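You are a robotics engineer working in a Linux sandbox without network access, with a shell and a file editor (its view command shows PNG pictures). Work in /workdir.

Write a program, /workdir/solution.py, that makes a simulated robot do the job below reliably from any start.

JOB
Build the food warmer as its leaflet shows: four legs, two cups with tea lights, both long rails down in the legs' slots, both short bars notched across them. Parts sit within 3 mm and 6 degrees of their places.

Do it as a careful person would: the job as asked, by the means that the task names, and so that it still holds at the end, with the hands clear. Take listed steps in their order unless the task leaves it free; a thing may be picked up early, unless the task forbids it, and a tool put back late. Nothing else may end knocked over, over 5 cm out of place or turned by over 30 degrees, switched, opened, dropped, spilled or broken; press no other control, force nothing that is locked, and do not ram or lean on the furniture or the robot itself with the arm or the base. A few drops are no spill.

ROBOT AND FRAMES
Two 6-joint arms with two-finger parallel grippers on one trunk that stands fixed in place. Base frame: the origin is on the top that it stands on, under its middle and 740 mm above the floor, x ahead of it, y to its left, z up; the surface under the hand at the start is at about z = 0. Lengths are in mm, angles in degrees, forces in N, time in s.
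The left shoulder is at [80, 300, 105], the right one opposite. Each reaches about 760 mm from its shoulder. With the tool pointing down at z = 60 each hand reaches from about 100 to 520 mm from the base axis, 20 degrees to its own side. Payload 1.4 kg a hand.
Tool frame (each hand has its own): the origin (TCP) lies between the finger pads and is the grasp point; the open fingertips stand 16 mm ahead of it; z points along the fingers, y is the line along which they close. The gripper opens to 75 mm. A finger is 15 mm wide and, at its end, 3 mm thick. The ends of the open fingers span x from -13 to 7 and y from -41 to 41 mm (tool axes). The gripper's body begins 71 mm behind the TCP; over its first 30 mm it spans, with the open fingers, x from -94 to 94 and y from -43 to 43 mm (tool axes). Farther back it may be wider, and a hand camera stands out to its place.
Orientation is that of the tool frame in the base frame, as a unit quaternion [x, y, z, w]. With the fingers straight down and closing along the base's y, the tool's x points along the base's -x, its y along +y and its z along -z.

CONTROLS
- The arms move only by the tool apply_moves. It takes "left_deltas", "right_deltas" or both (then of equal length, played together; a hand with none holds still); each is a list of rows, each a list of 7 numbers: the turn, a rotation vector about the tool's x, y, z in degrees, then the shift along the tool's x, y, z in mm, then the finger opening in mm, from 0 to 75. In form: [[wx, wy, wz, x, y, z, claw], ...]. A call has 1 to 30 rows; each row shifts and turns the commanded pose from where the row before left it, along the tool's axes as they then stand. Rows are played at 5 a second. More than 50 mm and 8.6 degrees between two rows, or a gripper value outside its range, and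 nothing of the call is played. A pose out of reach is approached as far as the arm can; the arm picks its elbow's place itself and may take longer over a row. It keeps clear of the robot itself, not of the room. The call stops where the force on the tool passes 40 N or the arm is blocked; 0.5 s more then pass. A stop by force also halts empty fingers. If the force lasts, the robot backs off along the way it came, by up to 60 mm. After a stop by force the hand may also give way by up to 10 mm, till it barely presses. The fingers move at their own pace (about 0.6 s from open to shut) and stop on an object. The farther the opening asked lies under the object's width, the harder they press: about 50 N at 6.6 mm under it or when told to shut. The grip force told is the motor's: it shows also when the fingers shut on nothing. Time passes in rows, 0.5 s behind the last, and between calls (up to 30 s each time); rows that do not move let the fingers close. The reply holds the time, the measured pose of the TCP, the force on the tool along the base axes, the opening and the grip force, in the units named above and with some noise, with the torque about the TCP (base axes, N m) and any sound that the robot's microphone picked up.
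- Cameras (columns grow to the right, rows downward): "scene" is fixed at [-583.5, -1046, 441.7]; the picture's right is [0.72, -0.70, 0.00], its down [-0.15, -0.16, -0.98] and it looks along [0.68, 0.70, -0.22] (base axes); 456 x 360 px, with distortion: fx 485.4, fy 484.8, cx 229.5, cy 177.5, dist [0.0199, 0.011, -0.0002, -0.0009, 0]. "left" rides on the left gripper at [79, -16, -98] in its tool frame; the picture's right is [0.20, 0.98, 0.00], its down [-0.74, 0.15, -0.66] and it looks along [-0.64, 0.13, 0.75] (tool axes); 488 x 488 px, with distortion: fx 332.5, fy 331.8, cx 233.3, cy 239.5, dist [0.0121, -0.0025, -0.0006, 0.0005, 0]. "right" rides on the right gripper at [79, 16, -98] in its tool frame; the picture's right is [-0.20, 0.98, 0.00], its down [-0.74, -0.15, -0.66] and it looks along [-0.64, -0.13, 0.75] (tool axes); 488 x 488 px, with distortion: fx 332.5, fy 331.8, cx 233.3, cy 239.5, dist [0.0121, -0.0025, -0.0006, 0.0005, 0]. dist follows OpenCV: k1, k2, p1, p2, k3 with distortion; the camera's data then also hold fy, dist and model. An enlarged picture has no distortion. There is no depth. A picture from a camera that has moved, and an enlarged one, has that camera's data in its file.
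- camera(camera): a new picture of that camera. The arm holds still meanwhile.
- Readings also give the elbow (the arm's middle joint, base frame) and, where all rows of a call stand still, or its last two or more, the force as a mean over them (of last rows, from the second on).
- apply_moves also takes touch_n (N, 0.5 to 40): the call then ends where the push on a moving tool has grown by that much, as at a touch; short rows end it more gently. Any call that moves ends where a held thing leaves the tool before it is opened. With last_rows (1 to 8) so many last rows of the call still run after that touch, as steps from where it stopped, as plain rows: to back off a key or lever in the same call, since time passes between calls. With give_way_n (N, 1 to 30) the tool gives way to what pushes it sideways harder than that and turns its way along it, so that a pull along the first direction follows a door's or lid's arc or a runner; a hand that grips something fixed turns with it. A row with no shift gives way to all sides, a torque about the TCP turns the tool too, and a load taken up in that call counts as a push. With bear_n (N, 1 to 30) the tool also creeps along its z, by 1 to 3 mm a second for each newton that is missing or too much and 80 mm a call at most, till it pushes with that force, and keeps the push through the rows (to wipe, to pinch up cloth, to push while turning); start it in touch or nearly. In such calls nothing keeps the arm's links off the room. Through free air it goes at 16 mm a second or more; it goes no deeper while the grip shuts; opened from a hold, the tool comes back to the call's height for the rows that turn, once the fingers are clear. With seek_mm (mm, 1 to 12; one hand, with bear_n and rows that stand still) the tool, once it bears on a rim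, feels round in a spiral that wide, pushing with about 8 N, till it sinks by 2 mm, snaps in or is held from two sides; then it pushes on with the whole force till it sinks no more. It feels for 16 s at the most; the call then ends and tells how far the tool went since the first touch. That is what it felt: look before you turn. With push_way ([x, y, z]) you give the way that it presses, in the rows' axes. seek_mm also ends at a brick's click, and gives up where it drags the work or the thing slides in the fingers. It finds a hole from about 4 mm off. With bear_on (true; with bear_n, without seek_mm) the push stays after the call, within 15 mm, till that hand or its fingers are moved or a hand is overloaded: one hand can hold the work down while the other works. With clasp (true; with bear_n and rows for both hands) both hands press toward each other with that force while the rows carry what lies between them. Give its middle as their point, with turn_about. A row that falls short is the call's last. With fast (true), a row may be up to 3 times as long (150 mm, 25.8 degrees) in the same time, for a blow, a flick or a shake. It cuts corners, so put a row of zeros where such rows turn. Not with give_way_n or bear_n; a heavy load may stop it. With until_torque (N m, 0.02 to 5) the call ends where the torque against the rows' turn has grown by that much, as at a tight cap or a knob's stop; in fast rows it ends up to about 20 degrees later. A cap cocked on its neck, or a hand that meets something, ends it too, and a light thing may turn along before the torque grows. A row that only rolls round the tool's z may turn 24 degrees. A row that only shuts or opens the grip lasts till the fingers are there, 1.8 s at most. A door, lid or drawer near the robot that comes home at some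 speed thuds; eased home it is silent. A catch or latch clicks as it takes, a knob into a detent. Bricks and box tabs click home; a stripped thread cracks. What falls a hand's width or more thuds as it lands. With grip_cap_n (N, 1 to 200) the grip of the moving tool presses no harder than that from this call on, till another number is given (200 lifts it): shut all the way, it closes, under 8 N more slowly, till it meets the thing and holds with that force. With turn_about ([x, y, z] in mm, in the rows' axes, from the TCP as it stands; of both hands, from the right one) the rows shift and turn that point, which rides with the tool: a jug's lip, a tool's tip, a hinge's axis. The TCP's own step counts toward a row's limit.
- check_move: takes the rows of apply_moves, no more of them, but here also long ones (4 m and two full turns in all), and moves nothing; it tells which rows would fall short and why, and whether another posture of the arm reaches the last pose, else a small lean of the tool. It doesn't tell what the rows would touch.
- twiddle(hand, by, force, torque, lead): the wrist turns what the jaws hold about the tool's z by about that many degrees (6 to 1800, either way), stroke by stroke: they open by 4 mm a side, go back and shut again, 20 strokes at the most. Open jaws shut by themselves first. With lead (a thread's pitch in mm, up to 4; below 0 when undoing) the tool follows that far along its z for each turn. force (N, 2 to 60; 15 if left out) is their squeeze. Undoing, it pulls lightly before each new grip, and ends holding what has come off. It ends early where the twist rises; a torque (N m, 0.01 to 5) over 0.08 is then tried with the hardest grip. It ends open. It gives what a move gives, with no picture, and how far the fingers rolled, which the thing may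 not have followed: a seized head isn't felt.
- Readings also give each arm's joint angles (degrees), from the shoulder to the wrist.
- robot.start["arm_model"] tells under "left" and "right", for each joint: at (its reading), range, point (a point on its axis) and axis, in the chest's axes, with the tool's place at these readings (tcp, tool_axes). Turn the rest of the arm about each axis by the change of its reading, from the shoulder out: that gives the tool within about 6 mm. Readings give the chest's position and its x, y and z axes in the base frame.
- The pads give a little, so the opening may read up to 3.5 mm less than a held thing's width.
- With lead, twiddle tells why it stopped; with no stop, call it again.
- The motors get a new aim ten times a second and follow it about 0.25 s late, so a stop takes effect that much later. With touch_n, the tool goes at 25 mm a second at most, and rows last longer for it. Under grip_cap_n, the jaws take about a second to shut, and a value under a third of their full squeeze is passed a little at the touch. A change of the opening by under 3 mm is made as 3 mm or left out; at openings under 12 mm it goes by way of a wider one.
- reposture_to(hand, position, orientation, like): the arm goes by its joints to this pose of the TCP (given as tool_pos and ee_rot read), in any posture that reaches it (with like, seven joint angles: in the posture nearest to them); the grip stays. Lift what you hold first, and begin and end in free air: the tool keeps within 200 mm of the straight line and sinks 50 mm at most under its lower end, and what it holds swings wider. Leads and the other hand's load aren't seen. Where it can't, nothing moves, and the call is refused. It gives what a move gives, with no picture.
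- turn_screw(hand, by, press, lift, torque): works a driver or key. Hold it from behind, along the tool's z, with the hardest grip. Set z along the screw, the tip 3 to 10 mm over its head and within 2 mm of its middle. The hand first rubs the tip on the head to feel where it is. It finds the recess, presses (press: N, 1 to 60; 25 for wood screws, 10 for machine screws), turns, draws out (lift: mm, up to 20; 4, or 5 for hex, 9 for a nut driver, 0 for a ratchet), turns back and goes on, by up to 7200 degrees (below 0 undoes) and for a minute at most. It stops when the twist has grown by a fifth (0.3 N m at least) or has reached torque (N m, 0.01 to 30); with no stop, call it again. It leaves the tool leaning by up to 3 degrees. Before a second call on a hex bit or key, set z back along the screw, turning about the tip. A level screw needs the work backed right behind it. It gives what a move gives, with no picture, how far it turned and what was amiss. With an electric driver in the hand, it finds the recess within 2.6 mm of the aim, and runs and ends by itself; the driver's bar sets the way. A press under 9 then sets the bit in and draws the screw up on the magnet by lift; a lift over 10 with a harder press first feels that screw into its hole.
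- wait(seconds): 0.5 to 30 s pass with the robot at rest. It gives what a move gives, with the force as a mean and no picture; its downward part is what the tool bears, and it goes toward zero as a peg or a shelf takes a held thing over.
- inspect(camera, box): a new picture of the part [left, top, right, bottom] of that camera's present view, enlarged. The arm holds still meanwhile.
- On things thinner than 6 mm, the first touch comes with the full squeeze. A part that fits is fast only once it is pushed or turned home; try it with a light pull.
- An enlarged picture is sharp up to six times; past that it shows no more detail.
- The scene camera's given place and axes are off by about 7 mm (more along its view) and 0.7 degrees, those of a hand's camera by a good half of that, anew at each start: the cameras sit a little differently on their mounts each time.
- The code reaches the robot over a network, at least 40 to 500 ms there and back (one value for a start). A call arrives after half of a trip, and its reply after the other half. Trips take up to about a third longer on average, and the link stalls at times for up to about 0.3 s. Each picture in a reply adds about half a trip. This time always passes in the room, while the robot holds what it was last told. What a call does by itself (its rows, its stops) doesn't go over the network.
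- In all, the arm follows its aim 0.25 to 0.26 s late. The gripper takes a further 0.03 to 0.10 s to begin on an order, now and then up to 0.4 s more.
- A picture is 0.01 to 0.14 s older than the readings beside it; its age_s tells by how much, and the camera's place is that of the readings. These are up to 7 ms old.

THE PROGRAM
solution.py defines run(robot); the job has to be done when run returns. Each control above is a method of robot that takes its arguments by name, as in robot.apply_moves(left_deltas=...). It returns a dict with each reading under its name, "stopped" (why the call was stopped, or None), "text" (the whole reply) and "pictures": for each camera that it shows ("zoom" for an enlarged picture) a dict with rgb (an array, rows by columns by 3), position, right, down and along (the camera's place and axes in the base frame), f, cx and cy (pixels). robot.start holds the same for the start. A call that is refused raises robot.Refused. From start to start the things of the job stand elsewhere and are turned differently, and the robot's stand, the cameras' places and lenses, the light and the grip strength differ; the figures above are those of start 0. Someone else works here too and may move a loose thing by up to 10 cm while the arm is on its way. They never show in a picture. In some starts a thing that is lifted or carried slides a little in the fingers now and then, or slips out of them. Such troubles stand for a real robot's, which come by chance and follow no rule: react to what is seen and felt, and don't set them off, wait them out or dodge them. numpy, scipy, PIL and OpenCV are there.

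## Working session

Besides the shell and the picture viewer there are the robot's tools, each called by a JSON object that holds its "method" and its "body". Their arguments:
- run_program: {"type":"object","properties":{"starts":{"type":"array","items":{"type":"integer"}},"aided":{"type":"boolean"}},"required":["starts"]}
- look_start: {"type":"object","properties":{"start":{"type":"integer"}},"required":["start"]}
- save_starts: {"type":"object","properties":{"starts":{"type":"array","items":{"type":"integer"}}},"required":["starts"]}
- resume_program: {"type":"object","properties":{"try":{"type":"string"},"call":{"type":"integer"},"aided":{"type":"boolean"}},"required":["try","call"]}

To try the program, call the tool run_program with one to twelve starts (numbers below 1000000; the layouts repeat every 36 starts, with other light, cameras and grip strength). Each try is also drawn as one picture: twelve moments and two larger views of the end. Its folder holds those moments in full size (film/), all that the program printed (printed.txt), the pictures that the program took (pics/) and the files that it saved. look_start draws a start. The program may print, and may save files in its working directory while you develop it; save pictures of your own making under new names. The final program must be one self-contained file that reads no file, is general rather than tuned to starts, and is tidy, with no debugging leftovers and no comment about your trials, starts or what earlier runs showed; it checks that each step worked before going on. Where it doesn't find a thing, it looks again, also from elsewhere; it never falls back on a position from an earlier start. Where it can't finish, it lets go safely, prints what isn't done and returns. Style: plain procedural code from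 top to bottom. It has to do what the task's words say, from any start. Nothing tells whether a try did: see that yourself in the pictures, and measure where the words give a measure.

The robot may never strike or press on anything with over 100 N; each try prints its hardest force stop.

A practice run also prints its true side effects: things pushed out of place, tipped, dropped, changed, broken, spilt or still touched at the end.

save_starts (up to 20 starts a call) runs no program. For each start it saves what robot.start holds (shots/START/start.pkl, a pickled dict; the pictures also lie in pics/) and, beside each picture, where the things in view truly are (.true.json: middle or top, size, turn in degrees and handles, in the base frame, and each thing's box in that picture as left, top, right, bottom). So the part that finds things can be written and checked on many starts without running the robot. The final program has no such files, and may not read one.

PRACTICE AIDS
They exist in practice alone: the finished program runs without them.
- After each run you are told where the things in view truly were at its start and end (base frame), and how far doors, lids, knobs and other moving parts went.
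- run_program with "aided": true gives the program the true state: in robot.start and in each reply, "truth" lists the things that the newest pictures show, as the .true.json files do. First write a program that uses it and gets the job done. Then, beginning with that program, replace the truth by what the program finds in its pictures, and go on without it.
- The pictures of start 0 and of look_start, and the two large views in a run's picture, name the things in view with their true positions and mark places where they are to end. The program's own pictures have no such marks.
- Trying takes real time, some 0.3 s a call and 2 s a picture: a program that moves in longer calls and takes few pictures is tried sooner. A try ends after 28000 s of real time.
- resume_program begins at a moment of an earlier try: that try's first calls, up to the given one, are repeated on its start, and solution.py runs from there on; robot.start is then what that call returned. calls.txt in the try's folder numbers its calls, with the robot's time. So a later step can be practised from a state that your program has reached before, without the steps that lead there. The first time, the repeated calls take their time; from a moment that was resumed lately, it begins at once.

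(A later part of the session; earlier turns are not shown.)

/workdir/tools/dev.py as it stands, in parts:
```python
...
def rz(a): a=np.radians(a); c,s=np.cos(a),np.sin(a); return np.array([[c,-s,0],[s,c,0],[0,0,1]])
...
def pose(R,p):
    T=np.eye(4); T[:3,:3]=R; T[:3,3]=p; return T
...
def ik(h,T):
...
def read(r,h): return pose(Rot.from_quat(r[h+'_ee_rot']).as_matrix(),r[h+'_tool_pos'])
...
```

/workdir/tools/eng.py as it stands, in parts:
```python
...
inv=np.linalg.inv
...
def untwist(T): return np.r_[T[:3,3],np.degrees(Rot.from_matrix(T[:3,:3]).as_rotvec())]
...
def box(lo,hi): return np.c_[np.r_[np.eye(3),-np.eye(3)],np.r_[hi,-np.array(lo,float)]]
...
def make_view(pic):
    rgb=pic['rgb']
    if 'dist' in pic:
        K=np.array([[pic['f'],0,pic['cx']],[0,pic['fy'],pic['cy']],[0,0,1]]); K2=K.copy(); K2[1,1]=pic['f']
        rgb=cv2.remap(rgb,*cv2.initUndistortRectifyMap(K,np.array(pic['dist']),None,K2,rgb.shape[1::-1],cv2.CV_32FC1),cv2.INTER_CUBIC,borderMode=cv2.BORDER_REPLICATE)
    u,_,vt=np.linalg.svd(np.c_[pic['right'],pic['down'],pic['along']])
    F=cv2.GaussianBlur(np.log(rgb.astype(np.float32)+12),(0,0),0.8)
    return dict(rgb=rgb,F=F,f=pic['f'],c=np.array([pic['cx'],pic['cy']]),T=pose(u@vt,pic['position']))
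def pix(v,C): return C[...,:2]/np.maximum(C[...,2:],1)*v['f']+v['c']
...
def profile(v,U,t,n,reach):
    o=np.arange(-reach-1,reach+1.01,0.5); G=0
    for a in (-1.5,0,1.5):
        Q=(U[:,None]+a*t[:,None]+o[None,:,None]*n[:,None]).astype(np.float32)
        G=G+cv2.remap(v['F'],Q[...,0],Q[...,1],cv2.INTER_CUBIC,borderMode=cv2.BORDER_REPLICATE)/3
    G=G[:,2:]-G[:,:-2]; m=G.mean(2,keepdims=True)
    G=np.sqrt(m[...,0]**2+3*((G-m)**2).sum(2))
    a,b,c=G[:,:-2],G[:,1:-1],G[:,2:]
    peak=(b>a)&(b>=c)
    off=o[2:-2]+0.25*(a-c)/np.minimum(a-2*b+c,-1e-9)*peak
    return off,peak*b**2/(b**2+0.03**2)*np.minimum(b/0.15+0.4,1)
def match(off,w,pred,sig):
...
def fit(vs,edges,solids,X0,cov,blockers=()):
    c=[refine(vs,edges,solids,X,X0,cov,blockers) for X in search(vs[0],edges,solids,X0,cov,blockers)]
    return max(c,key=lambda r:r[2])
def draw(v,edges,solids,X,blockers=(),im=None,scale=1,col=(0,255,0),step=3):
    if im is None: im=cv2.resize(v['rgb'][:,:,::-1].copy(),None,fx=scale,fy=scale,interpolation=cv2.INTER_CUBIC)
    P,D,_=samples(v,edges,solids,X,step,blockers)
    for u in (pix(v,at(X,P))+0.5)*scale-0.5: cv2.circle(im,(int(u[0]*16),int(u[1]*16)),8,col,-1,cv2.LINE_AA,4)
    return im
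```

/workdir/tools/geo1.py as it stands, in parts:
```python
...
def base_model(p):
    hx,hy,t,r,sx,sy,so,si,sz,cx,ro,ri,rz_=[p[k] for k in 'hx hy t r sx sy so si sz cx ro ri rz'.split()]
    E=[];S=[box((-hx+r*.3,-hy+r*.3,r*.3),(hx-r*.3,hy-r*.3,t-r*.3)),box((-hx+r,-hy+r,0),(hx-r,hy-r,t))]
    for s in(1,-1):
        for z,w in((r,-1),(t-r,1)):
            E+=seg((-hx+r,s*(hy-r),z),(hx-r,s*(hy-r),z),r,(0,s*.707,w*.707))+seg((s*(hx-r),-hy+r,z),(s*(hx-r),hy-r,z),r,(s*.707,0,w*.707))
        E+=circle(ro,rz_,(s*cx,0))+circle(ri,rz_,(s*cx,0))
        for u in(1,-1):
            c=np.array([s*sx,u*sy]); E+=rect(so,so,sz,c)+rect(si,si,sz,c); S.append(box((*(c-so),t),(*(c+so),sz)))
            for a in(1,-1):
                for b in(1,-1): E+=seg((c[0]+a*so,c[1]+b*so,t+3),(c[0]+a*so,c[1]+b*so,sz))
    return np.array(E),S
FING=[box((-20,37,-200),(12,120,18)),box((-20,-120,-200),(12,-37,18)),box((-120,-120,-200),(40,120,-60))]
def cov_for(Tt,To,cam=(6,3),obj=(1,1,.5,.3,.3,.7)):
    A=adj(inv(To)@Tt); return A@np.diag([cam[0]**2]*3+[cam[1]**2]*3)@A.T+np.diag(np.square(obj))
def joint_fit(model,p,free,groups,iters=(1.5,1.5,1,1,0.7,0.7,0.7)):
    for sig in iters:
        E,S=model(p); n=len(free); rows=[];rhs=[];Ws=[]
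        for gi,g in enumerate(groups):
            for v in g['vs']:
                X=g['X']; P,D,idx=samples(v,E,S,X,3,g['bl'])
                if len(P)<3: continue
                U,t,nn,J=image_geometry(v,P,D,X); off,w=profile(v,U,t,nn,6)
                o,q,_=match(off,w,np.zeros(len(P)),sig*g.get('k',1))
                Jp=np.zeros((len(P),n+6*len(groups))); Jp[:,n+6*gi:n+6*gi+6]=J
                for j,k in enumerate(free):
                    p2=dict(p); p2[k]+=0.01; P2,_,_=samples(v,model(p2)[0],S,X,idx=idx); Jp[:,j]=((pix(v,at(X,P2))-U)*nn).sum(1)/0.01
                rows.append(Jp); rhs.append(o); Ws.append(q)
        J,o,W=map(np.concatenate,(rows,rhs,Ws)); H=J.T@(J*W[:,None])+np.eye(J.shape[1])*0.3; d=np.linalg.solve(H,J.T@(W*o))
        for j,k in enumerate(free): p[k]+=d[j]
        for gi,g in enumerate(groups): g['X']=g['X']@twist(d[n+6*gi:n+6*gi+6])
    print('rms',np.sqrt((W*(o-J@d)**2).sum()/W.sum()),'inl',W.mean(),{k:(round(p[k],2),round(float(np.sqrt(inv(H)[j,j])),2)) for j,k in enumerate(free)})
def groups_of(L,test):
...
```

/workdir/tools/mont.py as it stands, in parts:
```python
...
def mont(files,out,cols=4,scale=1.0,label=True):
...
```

{"method": "run_program", "body": {"starts": [0]}}

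```text
start 0: the program ran to its end; ended at 165 s after 176 calls; force stops 0; side effects: none; picture: runs/008_start0/film.png
truly, at the start (base frame, mm): cast iron warmer base middle [347.0, 20.0, 18.0], turned -80.0 degrees; slotted brass leg middle [424.0, 292.0, 52.0], turned -104.0 degrees; slotted brass leg middle [486.0, 277.0, 52.0], turned -14.0 degrees; slotted brass leg middle [409.0, 230.0, 52.0], turned -14.0 degrees; slotted brass leg middle [471.0, 215.0, 52.0], turned -104.0 degrees; long steel rail middle [233.0, -299.0, 12.0], turned -96.0 degrees; short copper bar middle [139.0, -109.0, 12.0], turned -102.0 degrees; red candle cup middle [305.0, 284.0, 10.0], turned 53.0 degrees; tea light middle [156.0, 156.0, 12.0], turned 61.0 degrees; long steel rail middle [520.0, 27.0, 12.0], turned -79.0 degrees; short copper bar middle [350.0, -273.0, 20.0], turned -91.0 degrees; red candle cup middle [207.0, -82.0, 10.0], turned 89.0 degrees; tea light middle [317.0, 365.0, 12.0], turned 96.0 degrees; bar rack middle [370.0, -273.0, 9.0], turned -91.0 degrees; leg rack middle [447.0, 254.0, 14.0], turned -104.0 degrees; warmer leaflet middle [583.0, -315.0, 133.0], turned -90.0 degrees
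truly, at the end (base frame, mm): cast iron warmer base middle [347.0, 20.0, 18.0], turned -80.0 degrees; slotted brass leg middle [424.0, 292.0, 52.0], turned -104.0 degrees; slotted brass leg middle [486.0, 277.0, 52.0], turned -14.0 degrees; slotted brass leg middle [409.0, 230.0, 52.0], turned -14.0 degrees; long steel rail middle [233.0, -299.0, 12.0], turned -96.0 degrees; short copper bar middle [139.0, -109.0, 12.0], turned -102.0 degrees; red candle cup middle [305.0, 284.0, 10.0], turned 53.0 degrees; tea light middle [156.0, 156.0, 12.0], turned 61.0 degrees; long steel rail middle [520.0, 27.0, 12.0], turned -79.0 degrees; short copper bar middle [350.0, -273.0, 20.0], turned -91.0 degrees; red candle cup middle [207.0, -82.0, 10.0], turned 89.0 degrees; tea light middle [317.0, 365.0, 12.0], turned 96.0 degrees; bar rack middle [370.0, -273.0, 9.0], turned -91.0 degrees; leg rack middle [447.0, 254.0, 14.0], turned -104.0 degrees; white nozzle middle [311.0, -486.0, 28.0], turned -90.0 degrees; warmer leaflet middle [583.0, -315.0, 133.0], turned -90.0 degrees
```

```bash
cd /workdir; cat > tools/geo2.py <<'E'
from geo1 import *
import geo1
L=pickle.load(open('runs/008_start0/log.pkl','rb'))
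geo1.FING[:]=[box((-14,37,-200),(10,48,17)),box((-14,-48,-200),(10,-37,17)),box((-30,37,-200),(10,70,-10)),box((-30,-70,-200),(10,-37,-10)),box((-120,-120,-200),(10,120,-60))]
p=dict(hx=112,hy=80,t=12,r=2.5,sx=92,sy=57,so=14.5,si=9.8,sz=35,cx=38,ro=28.5,ri=25.3,rz=17)
To=pose(rz(-80),[347,20,0]); G=groups_of(L,lambda t:t in('base',)); ims=[]
E,S=base_model(p)
for g in G:
    v=g['vs'][0]; X0=inv(v['T'])@To; g['X'],c,sc=fit([v],E,S,X0,cov_for(g['Tt'],To),g['bl']); print(g['i'],round(sc,2),end='; ')
for g in G: g['all']=g['vs']; g['vs']=g['vs'][:1]
joint_fit(base_model,p,'t sx sy so si cx rz'.split(),G,(3,3,2,2,1.5,1.5,1,1,.7))
for g in G: g['vs']=g['all']
joint_fit(base_model,p,'t sx sy so si cx ro ri rz'.split(),G)
joint_fit(base_model,p,'t r sz sx sy so si cx ro ri rz'.split(),G,(.7,)*5)
E,S=base_model(p)
for g in G:
    for v in g['vs'][1:]: ims.append(draw(v,E,S,g['X'],g['bl'],step=8))
    Tc=To@inv(g['X']); Tt=Tc@inv(g['vs'][0]['T'])@g['Tt']; print(g['i'],g['h'],untwist(inv(g['Tt'])@Tt),g['e']['read'][g['h']+'_joint angles'])
mont(ims[:12],'pics/m.png',4)
E
time python tools/geo2.py; python - <<'E'
import sys,pickle; sys.path.insert(0,'tools')
from dev import *
L=pickle.load(open('runs/008_start0/log.pkl','rb'))
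i0=[i for i,e in enumerate(L) if e['tag']=='fine']
for e in L[i0[0]-1:i0[-1]]:
    if e['tag']=='line':
        T=read(e['read'],'left'); C=e['cmd']['left']
        print(C[:3,3],T[:3,3]-C[:3,3],(ik('left',T)-ik('left',C))[[0,1,3,4,5,6]],np.array(e['read']['left_wrist_force']))
E
```

```text
3 0.49; 7 0.52; 9 0.42; 13 0.48; 15 0.53; 19 0.48; 21 0.5; 25 0.49; 27 0.51; 31 0.46; 33 0.5; 37 0.4; 39 0.54; 43 0.47; 45 0.44; 49 0.49; 127 0.44; 131 0.46; 133 0.46; 137 0.45; 139 0.48; 143 0.5; 145 0.52; 149 0.45; 151 0.52; 155 0.45; 157 0.49; 161 0.44; 163 0.49; 167 0.45; 169 0.49; 173 0.47; rms 0.6176346435894953 inl 0.5579466961264982 {'t': (np.float64(13.55), 0.04), 'sx': (np.float64(91.03), 0.02), 'sy': (np.float64(57.22), 0.02), 'so': (np.float64(13.86), 0.01), 'si': (np.float64(9.41), 0.01), 'cx': (np.float64(38.72), 0.02), 'rz': (np.float64(16.7), 0.03)}
rms 0.6108782039040739 inl 0.49332047289180475 {'t': (np.float64(13.26), 0.02), 'sx': (np.float64(90.78), 0.01), 'sy': (np.float64(56.92), 0.01), 'so': (np.float64(13.83), 0.01), 'si': (np.float64(9.44), 0.01), 'cx': (np.float64(38.56), 0.01), 'ro': (np.float64(28.31), 0.01), 'ri': (np.float64(25.19), 0.01), 'rz': (np.float64(16.44), 0.01)}
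rms 0.5743141849673504 inl 0.512018339321423 {'t': (np.float64(11.1), 0.13), 'r': (np.float64(2.94), 0.13), 'sz': (np.float64(33.18), 0.07), 'sx': (np.float64(90.35), 0.02), 'sy': (np.float64(56.38), 0.01), 'so': (np.float64(13.74), 0.01), 'si': (np.float64(9.38), 0.01), 'cx': (np.float64(38.39), 0.01), 'ro': (np.float64(28.14), 0.01), 'ri': (np.float64(24.95), 0.01), 'rz': (np.float64(14.74), 0.08)}
3 left [  2.52 -10.3   -4.95  -1.31  -1.49  -2.06] [48.8, -7.8, 0.0, 122.7, 27.1, 93.0, 2.9]
7 left [ 0.06 -7.41 -2.03 -2.55 -0.33 -1.56] [38.7, 15.4, 0.0, 84.1, 67.8, 82.9, -47.2]
9 left [ 3.74 -9.6  -2.58 -0.61 -1.92 -2.09] [48.9, 0.2, 0.0, 109.2, 43.8, 100.1, 22.2]
13 left [ 1.66 -5.28 -1.58 -2.02  0.71 -1.03] [29.5, 15.9, 0.0, 84.1, 69.9, 64.5, -72.8]
15 left [ 10.25 -11.07  -2.64   0.9   -2.14  -2.63] [62.3, 18.5, 0.0, 80.4, 74.4, 111.7, 66.4]
19 left [  3.51 -11.63   1.12  -2.97  -2.16  -1.46] [42.6, 16.3, 0.0, 91.5, 57.1, 85.3, -5.6]
21 left [  6.98 -11.07  -3.85  -0.04  -2.32  -2.03] [57.4, -4.1, 0.0, 115.8, 42.7, 108.5, 37.4]
25 left [ 3.31 -5.53 -2.04 -2.09  0.01 -1.44] [25.5, 9.2, 0.0, 93.1, 66.1, 67.1, -58.8]
27 left [ 11.43 -10.87  -4.79   0.93  -1.99  -2.75] [68.5, 12.1, 0.0, 89.1, 68.0, 121.0, 74.1]
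31 left [ 11.1  -10.06  -4.62   1.4   -2.08  -2.44] [58.8, 18.7, 0.0, 75.7, 76.2, 113.7, 74.9]
33 left [ 2.17 -8.07 -2.24 -2.2  -0.85 -1.05] [27.9, -8.8, 0.0, 110.7, 51.9, 71.8, -30.9]
37 left [ 3.84 -7.84 -1.28 -1.06 -1.8  -1.39] [40.4, 8.1, 0.0, 105.9, 45.1, 81.8, 4.5]
39 left [ 1.   -5.53  0.45 -2.18  0.51 -0.93] [34.0, 21.4, 0.0, 80.0, 71.7, 66.0, -61.1]
43 left [ 8.15 -9.06 -4.48  1.   -1.82 -3.08] [58.5, 16.0, 0.0, 92.3, 61.7, 119.9, 68.2]
45 left [ 5.42 -8.46 -0.51 -0.1  -2.25 -1.51] [36.9, 13.3, 0.0, 97.8, 52.1, 86.8, 33.7]
49 left [  1.44 -11.77  -1.03  -2.35  -1.62  -2.18] [48.0, 13.0, 0.0, 82.4, 70.7, 91.0, -12.6]
127 right [ 2.15  1.96  5.32 -0.62 -0.6   0.62] [50.6, -0.6, 0.0, 110.0, 37.9, 92.2, -8.6]
131 right [ 2.05  0.35  7.09 -0.56 -0.38  0.79] [46.5, 32.8, 0.0, 66.7, 71.2, 90.6, 33.4]
133 right [ 2.01 -0.56  7.42 -0.41  0.28  1.17] [49.2, 25.8, 0.0, 71.7, 71.5, 96.0, 50.6]
137 right [-0.55  1.86  6.38 -0.57 -0.87  0.87] [41.8, 8.8, 0.0, 99.6, 49.4, 75.3, -41.8]
139 right [ 1.3  -0.39  7.   -0.42 -0.02  1.24] [47.6, 31.7, 0.0, 63.0, 76.2, 91.8, 40.5]
143 right [ 0.27  3.29  3.93 -0.3  -0.66  0.81] [37.1, -3.6, 0.0, 112.9, 45.1, 74.8, -37.5]
145 right [-4.57  3.08  7.97 -0.41  0.11  1.42] [51.4, 25.5, 0.0, 62.1, 80.3, 90.8, -30.8]
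149 right [ 0.75  2.51  7.84  0.04 -0.78  0.64] [43.0, 19.9, 0.0, 86.9, 60.3, 78.9, -27.3]
151 right [-6.4   1.03  8.51  0.52 -0.18  0.89] [34.3, 23.9, 0.0, 78.0, 68.9, 62.8, -71.7]
155 right [ 0.29  1.85  5.8   0.35 -1.1   0.93] [35.5, 19.0, 0.0, 78.0, 71.7, 70.5, -53.5]
157 right [ 0.89  0.89  5.91 -0.27 -1.18  1.02] [37.1, 19.7, 0.0, 75.7, 74.6, 74.1, -16.6]
161 right [ 2.62  2.23  5.89 -0.58 -0.44  0.68] [49.3, 2.4, 0.0, 103.1, 46.2, 91.9, -1.3]
163 right [ 0.26  1.71  7.07 -0.49 -0.69  0.69] [43.6, 19.2, 0.0, 85.3, 55.5, 82.3, -22.0]
167 right [ 2.81 -0.89  7.97 -0.29  0.4   0.89] [59.2, 25.8, 0.0, 73.7, 67.9, 114.3, 58.1]
169 right [ 3.43  0.31  7.1  -0.22  0.39  0.96] [54.8, 15.3, 0.0, 90.1, 61.3, 103.9, 48.7]
173 right [ 0.2   3.94  4.46 -0.04 -0.7   0.71] [37.5, -3.6, 0.0, 104.7, 50.9, 70.8, -25.4]
[330.  20. 110.] [-3.9  2.3 11.3] [ 0.52 -1.46 -0.44  1.36  0.65 -0.56] [-0.3  1.   0.8]
[332.  20. 110.] [-5.7  2.3 10.9] [ 0.71 -1.79  0.13  1.12  0.68 -0.38] [-1.7  0.7 -0.2]
[334.  20. 110.] [-5.4  4.1  8. ] [ 0.47 -1.57  0.49  1.06  0.7  -0.2 ] [-3.4  2.1 -0.7]
[336.  20. 110.] [-6.7  4.5  6. ] [ 0.55 -1.52  0.89  0.98  0.69 -0.08] [-4.4  3.8 -1.2]
[338.  20. 110.] [-7.2  4.7  4.2] [ 0.58 -1.52  1.31  0.71  0.78  0.2 ] [-5.2  4.2 -1.8]
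[340.  20. 110.] [-5.6  4.2  3.8] [ 0.46 -1.29  1.06  0.61  0.82  0.3 ] [-4.1  4.  -2.3]
[338.  20. 110.] [-2.9  4.7  3.9] [ 0.12 -0.77  0.26  1.    0.73  0.11] [-1.8  1.1 -0.4]
[336.  20. 110.] [-1.1  4.4  4. ] [-0.06 -0.55 -0.09  0.98  0.64 -0.06] [-0.8  0.9 -0.2]
[334.  20. 110.] [0.3 3.8 3.8] [-0.13 -0.21 -0.55  1.1   0.61 -0.28] [ 0.5 -0.2  0.6]
[332.  20. 110.] [1.9 3.5 3.8] [-0.25  0.13 -1.06  1.26  0.58 -0.51] [ 0.2 -0.6  1.3]
[330.  20. 110.] [2.5 4.3 2.4] [-0.39  0.34 -1.04  1.29  0.58 -0.64] [ 2.6 -2.2  2.4]
[328.  20. 110.] [ 3.1  5.5 -0.4] [-0.55  0.73 -0.96  1.34  0.57 -0.9 ] [ 3.2 -1.3  2. ]
[326.  20. 110.] [ 3.   5.6 -2.4] [-0.57  1.05 -0.97  1.4   0.54 -0.87] [ 4.2 -2.5  2.5]
[324.  20. 110.] [ 1.8  6.2 -5.9] [-0.56  1.3  -0.52  1.26  0.41 -0.85] [ 4.9 -2.9  1.5]
[322.  20. 110.] [ 3.   4.8 -5.9] [-0.53  1.64 -1.01  1.32  0.45 -0.82] [ 4.6 -2.9  1.5]
[320.  20. 110.] [ 2.   4.8 -8.3] [-0.46  1.94 -0.88  1.35  0.37 -0.75] [ 4.1 -3.5  2.4]
[322.  20. 110.] [ 0.1  4.7 -8.3] [-0.23  1.53 -0.29  1.07  0.46 -0.52] [ 3.1 -3.2  1.1]
[324.  20. 110.] [-1.6  4.9 -8.2] [-0.08  1.21  0.16  0.94  0.5  -0.27] [ 1.9 -1.7 -0.4]
[326.  20. 110.] [-2.7  5.5 -8.2] [-0.04  0.92  0.58  0.82  0.52 -0.08] [-1.2  0.7 -1.4]
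[328.  20. 110.] [-4.3  5.3 -7.8] [0.16 0.57 0.99 0.65 0.6  0.12] [-1.5  1.4 -2.5]
[330.  20. 110.] [-4.8  4.4 -6.4] [0.29 0.38 0.94 0.63 0.62 0.35] [-3.4  1.6 -1.8]
[330.  22. 110.] [-4.6  2.4 -6.2] [0.44 0.62 0.54 0.64 0.59 0.5 ] [-1.3  1.1 -1.3]
[330.  24. 110.] [-4.   0.9 -6. ] [ 0.52  0.98 -0.04  0.85  0.62  0.68] [-0.6 -1.1  0.2]
[330.  26. 110.] [-3.3 -0.1 -5.9] [ 0.6   1.32 -0.56  1.07  0.74  0.75] [ 1.1 -1.6 -0.1]
[330.  28. 110.] [-1.6 -0.4 -6.1] [ 0.45  1.67 -1.01  1.18  0.73  0.75] [ 2.6 -3.6  2. ]
[330.  30. 110.] [-1.5  0.6 -8. ] [ 0.31  1.98 -1.01  1.33  0.65  0.62] [ 4.6 -5.1  2.2]
[330.  28. 110.] [-1.5  2.6 -8. ] [ 0.1   1.63 -0.5   1.18  0.61  0.42] [ 3.2 -3.5  0.9]
[330.  26. 110.] [-1.6  4.4 -8. ] [-0.07  1.3  -0.02  1.03  0.58  0.25] [ 0.9 -1.5 -0.5]
[330.  24. 110.] [-1.9  6.  -7.8] [-0.19  0.97  0.41  0.93  0.55  0.02] [-0.4  0.6 -0.7]
[330.  22. 110.] [-2.9  6.9 -7.9] [-0.15  0.52  1.09  0.59  0.58 -0.09] [-1.5  1.4 -1.7]
[330.  20. 110.] [-1.6  7.3 -5.9] [-0.31  0.31  0.93  0.6   0.58 -0.25] [-1.   2.2 -2.2]
[330.  18. 110.] [-0.4  8.  -4.3] [-0.52 -0.04  1.06  0.4   0.47 -0.5 ] [-2.   3.5 -1. ]
[330.  16. 110.] [ 0.9  8.2 -1.7] [-0.66 -0.48  1.11  0.18  0.46 -0.65] [-3.3  2.6 -1.6]
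[330.  14. 110.] [ 1.1  7.8 -0.3] [-0.63 -0.64  1.02  0.17  0.43 -0.87] [-1.9  3.3 -2.6]
[330.  12. 110.] [1.7 7.2 2.6] [-0.64 -1.22  1.22 -0.22  0.38 -0.92] [-4.1  4.  -2.8]
[330.  10. 110.] [2.7 4.9 6.2] [-0.53 -1.39  0.66 -0.25  0.36 -0.82] [-4.7  5.7 -2.4]
[330.  12. 110.] [2.7 2.8 5.9] [-0.33 -1.    0.14 -0.13  0.39 -0.62] [-2.8  4.  -1.3]
[330.  14. 110.] [2.8 1.  5.9] [-0.17 -0.65 -0.37  0.04  0.43 -0.36] [-0.5  2.   0.5]
[330.  16. 110.] [ 3.2 -0.6  5.8] [-0.06 -0.29 -0.89  0.19  0.45 -0.25] [-0.2 -0.2  0.9]
[330.  18. 110.] [ 3.8 -1.5  5.3] [-0.02  0.14 -1.41  0.44  0.53 -0.06] [ 1.4 -1.6  1.5]
[330.  20. 110.] [0.8 0.1 0.5] [ 0.11  0.29 -0.54  0.4   0.5   0.11] [ 2.9 -3.8  1.6]
[330.  20. 112.] [ 0.9  0.2 -1.5] [ 0.11  0.42 -0.28  0.16  0.56  0.12] [ 0.6 -1.4  0.9]
[330.  20. 114.] [ 0.8  0.2 -3.5] [ 0.12  0.37  0.25 -0.32  0.56  0.13] [ 1.1 -1.5  1. ]
[330.  20. 116.] [ 0.8  0.2 -5.4] [ 0.12  0.34  0.74 -0.77  0.56  0.13] [-1.1  0.6 -0.5]
[330.  20. 118.] [ 0.2  0.8 -7.4] [ 0.08  0.31  1.24 -1.03  0.46  0.1 ] [-1.9  1.7 -2.6]
[330.  20. 120.] [ 0.9  0.6 -6.5] [ 0.07  0.24  1.13 -1.07  0.55  0.08] [-2.8  2.3 -3.3]
[330.  20. 118.] [ 0.7  0.8 -4.5] [ 0.07  0.22  0.71 -0.62  0.55  0.08] [-1.   0.2 -0.1]
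[330.  20. 116.] [ 0.7  0.7 -2.5] [ 0.08  0.28  0.17 -0.14  0.55  0.09] [ 0.1  1.4 -1. ]
[330.  20. 114.] [ 0.7  0.7 -0.5] [ 0.08  0.31 -0.34  0.34  0.55  0.09] [ 0.  -0.9 -0.3]
[330.  20. 112.] [0.7 0.7 1.4] [ 0.08  0.34 -0.82  0.78  0.55  0.09] [ 1.2 -1.3  1.1]
[330.  20. 110.] [0.6 0.8 3.3] [ 0.08  0.34 -1.24  1.21  0.55  0.09] [ 2.2 -2.3  1.8]
[330.  20. 108.] [-0.9  2.4  2.7] [ 0.07  0.43 -1.23  1.72  0.53  0.08] [ 2.9 -2.5  1.2]
[330.  20. 106.] [-0.2  1.7  4.4] [ 0.06  0.42 -1.61  1.85  0.52  0.07] [ 1.1 -2.4  1.8]
[330.  20. 104.] [-0.2  1.7  4.1] [ 0.06  0.4  -1.52  1.78  0.52  0.07] [ 2.3 -1.7  1.2]
[330.  20. 102.] [0.  1.4 4. ] [ 0.07  0.48 -1.61  1.79  0.52  0.08] [ 2.5 -1.3  2.5]
[330.  20. 100.] [0.1 1.2 4.3] [ 0.06  0.37 -1.51  1.66  0.46  0.07] [ 1.5 -2.7  1.8]
[330.  20. 102.] [0.1 1.2 2.1] [ 0.06  0.36 -1.    1.15  0.46  0.07] [ 1.  -1.9  1.9]
[330.  20. 104.] [0.1 1.2 0.1] [ 0.06  0.34 -0.52  0.69  0.46  0.07] [ 0.6 -0.2  0.8]
[330.  20. 106.] [ 0.2  1.3 -1.8] [ 0.04  0.33 -0.07  0.25  0.46  0.05] [-0.7 -0.6 -0.5]
[330.  20. 108.] [-0.1  1.  -3.7] [ 0.1   0.31  0.39 -0.19  0.47  0.11] [-1.2  2.6 -0.4]
[330.  20. 110.] [ 0.2  1.2 -5.6] [ 0.04  0.3   0.83 -0.62  0.46  0.06] [-0.5  1.2 -1.6]
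real	0m37.748s
user	0m38.223s
sys	0m2.564s
```

View /workdir/pics/m.png

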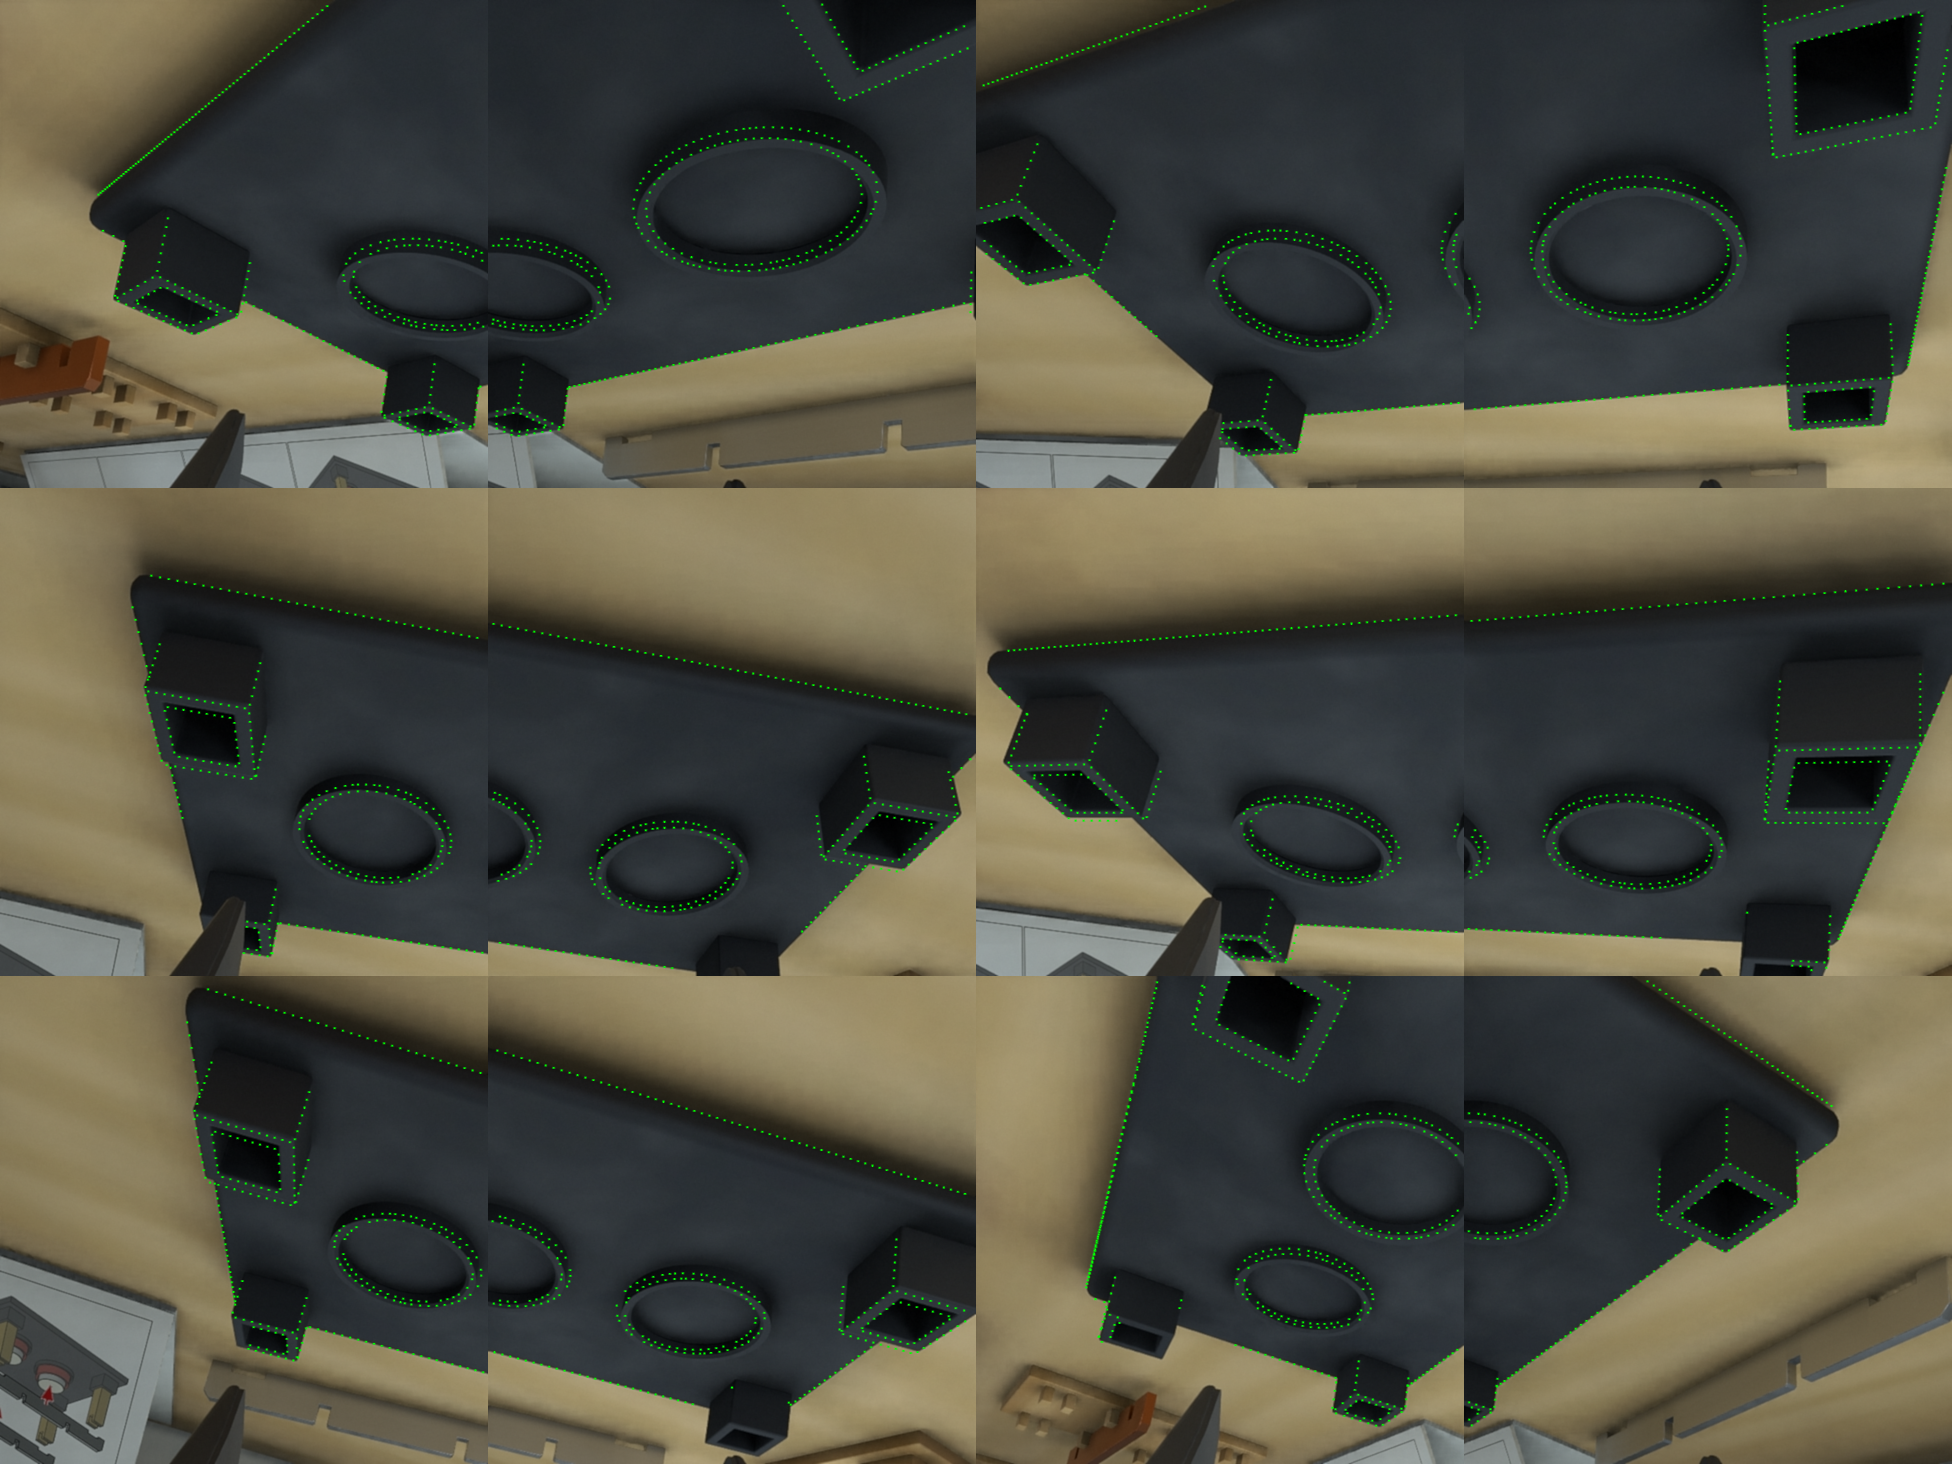

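```bash
cd /workdir; python - <<'E'
s=open('tools/eng.py').read()
s=s.replace("""    F=cv2.GaussianBlur(np.log(rgb.astype(np.float32)+12),(0,0),0.8)
    return dict(rgb=rgb,F=F,""","""    I=cv2.GaussianBlur(rgb.astype(np.float32)+12,(0,0),0.7)
    return dict(rgb=rgb,I=I,F=np.log(I),""")
s=s.replace("""cv2.remap(v['F'],Q[...,0],Q[...,1],cv2.INTER_CUBIC,borderMode=cv2.BORDER_REPLICATE)/3
    G=G[:,2:]-G[:,:-2]; m=G.mean(2,keepdims=True)
    G=np.sqrt(m[...,0]**2+3*((G-m)**2).sum(2))
    a,b,c=G[:,:-2],G[:,1:-1],G[:,2:]
    peak=(b>a)&(b>=c)
    off=o[2:-2]+0.25*(a-c)/np.minimum(a-2*b+c,-1e-9)*peak
""","""cv2.remap(v['I'],Q[...,0],Q[...,1],cv2.INTER_CUBIC,borderMode=cv2.BORDER_REPLICATE)/3
    level=G.mean(2)[:,1:-1]; G=(G[:,2:]-G[:,:-2])/G[:,1:-1]; m=G.mean(2,keepdims=True)
    G=np.sqrt(m[...,0]**2+3*((G-m)**2).sum(2)); A=G*level**GAM[0]
    a,b,c=A[:,:-2],A[:,1:-1],A[:,2:]
    peak=(b>a)&(b>=c)
    off=o[2:-2]+0.25*(a-c)/np.minimum(a-2*b+c,-1e-9)*peak; b=G[:,1:-1]
""")
s=s.replace("RNG=","GAM=[1.5]\nRNG=")
open('tools/eng.py','w').write(s)
s=open('tools/geo1.py').read()
s=s.replace("for z,w in((r,-1),(t-r,1)):","for z,w in((t-r,1),):")
s=s.replace("(round(p[k],2),round(float(np.sqrt(inv(H)[j,j])),2))","round(float(p[k]),2)")
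s=s.replace("FING=[box((-20,37,-200),(12,120,18)),box((-20,-120,-200),(12,-37,18)),box((-120,-120,-200),(40,120,-60))]","FING=[box((-14,37,-200),(10,48,17)),box((-14,-48,-200),(10,-37,17)),box((-30,37,-200),(10,70,-10)),box((-30,-70,-200),(10,-37,-10)),box((-120,-120,-200),(10,120,-60))]")
open('tools/geo1.py','w').write(s)
E
cat > tools/geo2.py <<'E'
from geo1 import *
import eng
L=pickle.load(open('runs/008_start0/log.pkl','rb'))
p=dict(hx=112,hy=80,t=13,r=2.9,sx=90.4,sy=56.4,so=13.8,si=9.4,sz=35,cx=38.4,ro=28.2,ri=25.,rz=20)
To=pose(rz(-80),[347,20,0]); G=groups_of(L,lambda t:t in('base','fine')); ims=[]
E,S=base_model(p)
for g in G:
    v=g['vs'][0]; X0=inv(v['T'])@To; g['X'],c,sc=fit([v],E,S,X0,cov_for(g['Tt'],To),g['bl']); print(g['i'],round(sc,2),end='; ')
for g in G: g['all']=g['vs']
Z=[g for g in G if len(g['all'])>1]
for gam in (1,2):
  eng.GAM[0]=gam
  for sel in (slice(0,1),slice(1,3)):
    for g in Z: g['vs']=g['all'][sel]
    print(gam,sel); joint_fit(base_model,p,'t r sx sy so si cx ro ri rz'.split(),Z,(2,1.5,1,1,.7,.7,.7))
for g in G: g['vs']=g['all']
joint_fit(base_model,p,'t r sx sy so si cx ro ri rz'.split(),G,(1.5,1,.7,.7))
E,S=base_model(p); out=[]
for g in G:
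    for v in g['vs'][1:]: ims.append(draw(v,E,S,g['X'],g['bl'],step=8))
    Tc=To@inv(g['X']); Tt=Tc@inv(g['vs'][0]['T'])@g['Tt']; out.append((g['h'],g['Tt'],Tt,g['e']['cmd'][g['h']],len(g['vs']),g['e']['tag'],inv(g['Tt'])@g['vs'][0]['T']))
pickle.dump(out,open('pics/cal0.pkl','wb'))
mont(ims[:8],'pics/m.png',4)
E
time python tools/geo2.py
```

```text
3 0.56; 7 0.63; 9 0.6; 13 0.6; 15 0.6; 19 0.54; 21 0.61; 25 0.61; 27 0.64; 31 0.48; 33 0.62; 37 0.56; 39 0.64; 43 0.62; 45 0.56; 49 0.62; 52 0.6; 58 0.57; 64 0.57; 70 0.6; 76 0.6; 82 0.54; 88 0.59; 94 0.58; 100 0.59; 106 0.58; 112 0.57; 118 0.57; 124 0.57; 127 0.59; 131 0.51; 133 0.58; 137 0.53; 139 0.54; 143 0.61; 145 0.62; 149 0.54; 151 0.62; 155 0.57; 157 0.58; 161 0.6; 163 0.6; 167 0.54; 169 0.61; 173 0.59; 1 slice(0, 1, None)
rms 0.3752629888342419 inl 0.6724838561381251 {'t': 12.93, 'r': 3.27, 'sx': 90.18, 'sy': 56.16, 'so': 13.69, 'si': 9.44, 'cx': 40.15, 'ro': 27.45, 'ri': 24.36, 'rz': 19.17}
1 slice(1, 3, None)
rms 0.4553243602583091 inl 0.629001267724665 {'t': 12.9, 'r': 3.04, 'sx': 90.17, 'sy': 56.13, 'so': 13.73, 'si': 9.46, 'cx': 40.11, 'ro': 27.2, 'ri': 24.25, 'rz': 19.2}
2 slice(0, 1, None)
rms 0.38063846085933994 inl 0.6714050572008089 {'t': 13.08, 'r': 3.29, 'sx': 90.07, 'sy': 56.09, 'so': 13.72, 'si': 9.64, 'cx': 40.1, 'ro': 27.14, 'ri': 24.49, 'rz': 19.08}
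2 slice(1, 3, None)
rms 0.45385517080733406 inl 0.6279856990972856 {'t': 12.92, 'r': 2.99, 'sx': 90.13, 'sy': 56.12, 'so': 13.75, 'si': 9.57, 'cx': 40.09, 'ro': 27.08, 'ri': 24.29, 'rz': 19.17}
rms 0.45288390160055764 inl 0.6331641236990234 {'t': 13.04, 'r': 3.38, 'sx': 90.05, 'sy': 56.08, 'so': 13.73, 'si': 9.58, 'cx': 40.08, 'ro': 27.07, 'ri': 24.32, 'rz': 19.14}
real	0m43.620s
user	0m44.388s
sys	0m3.280s
```

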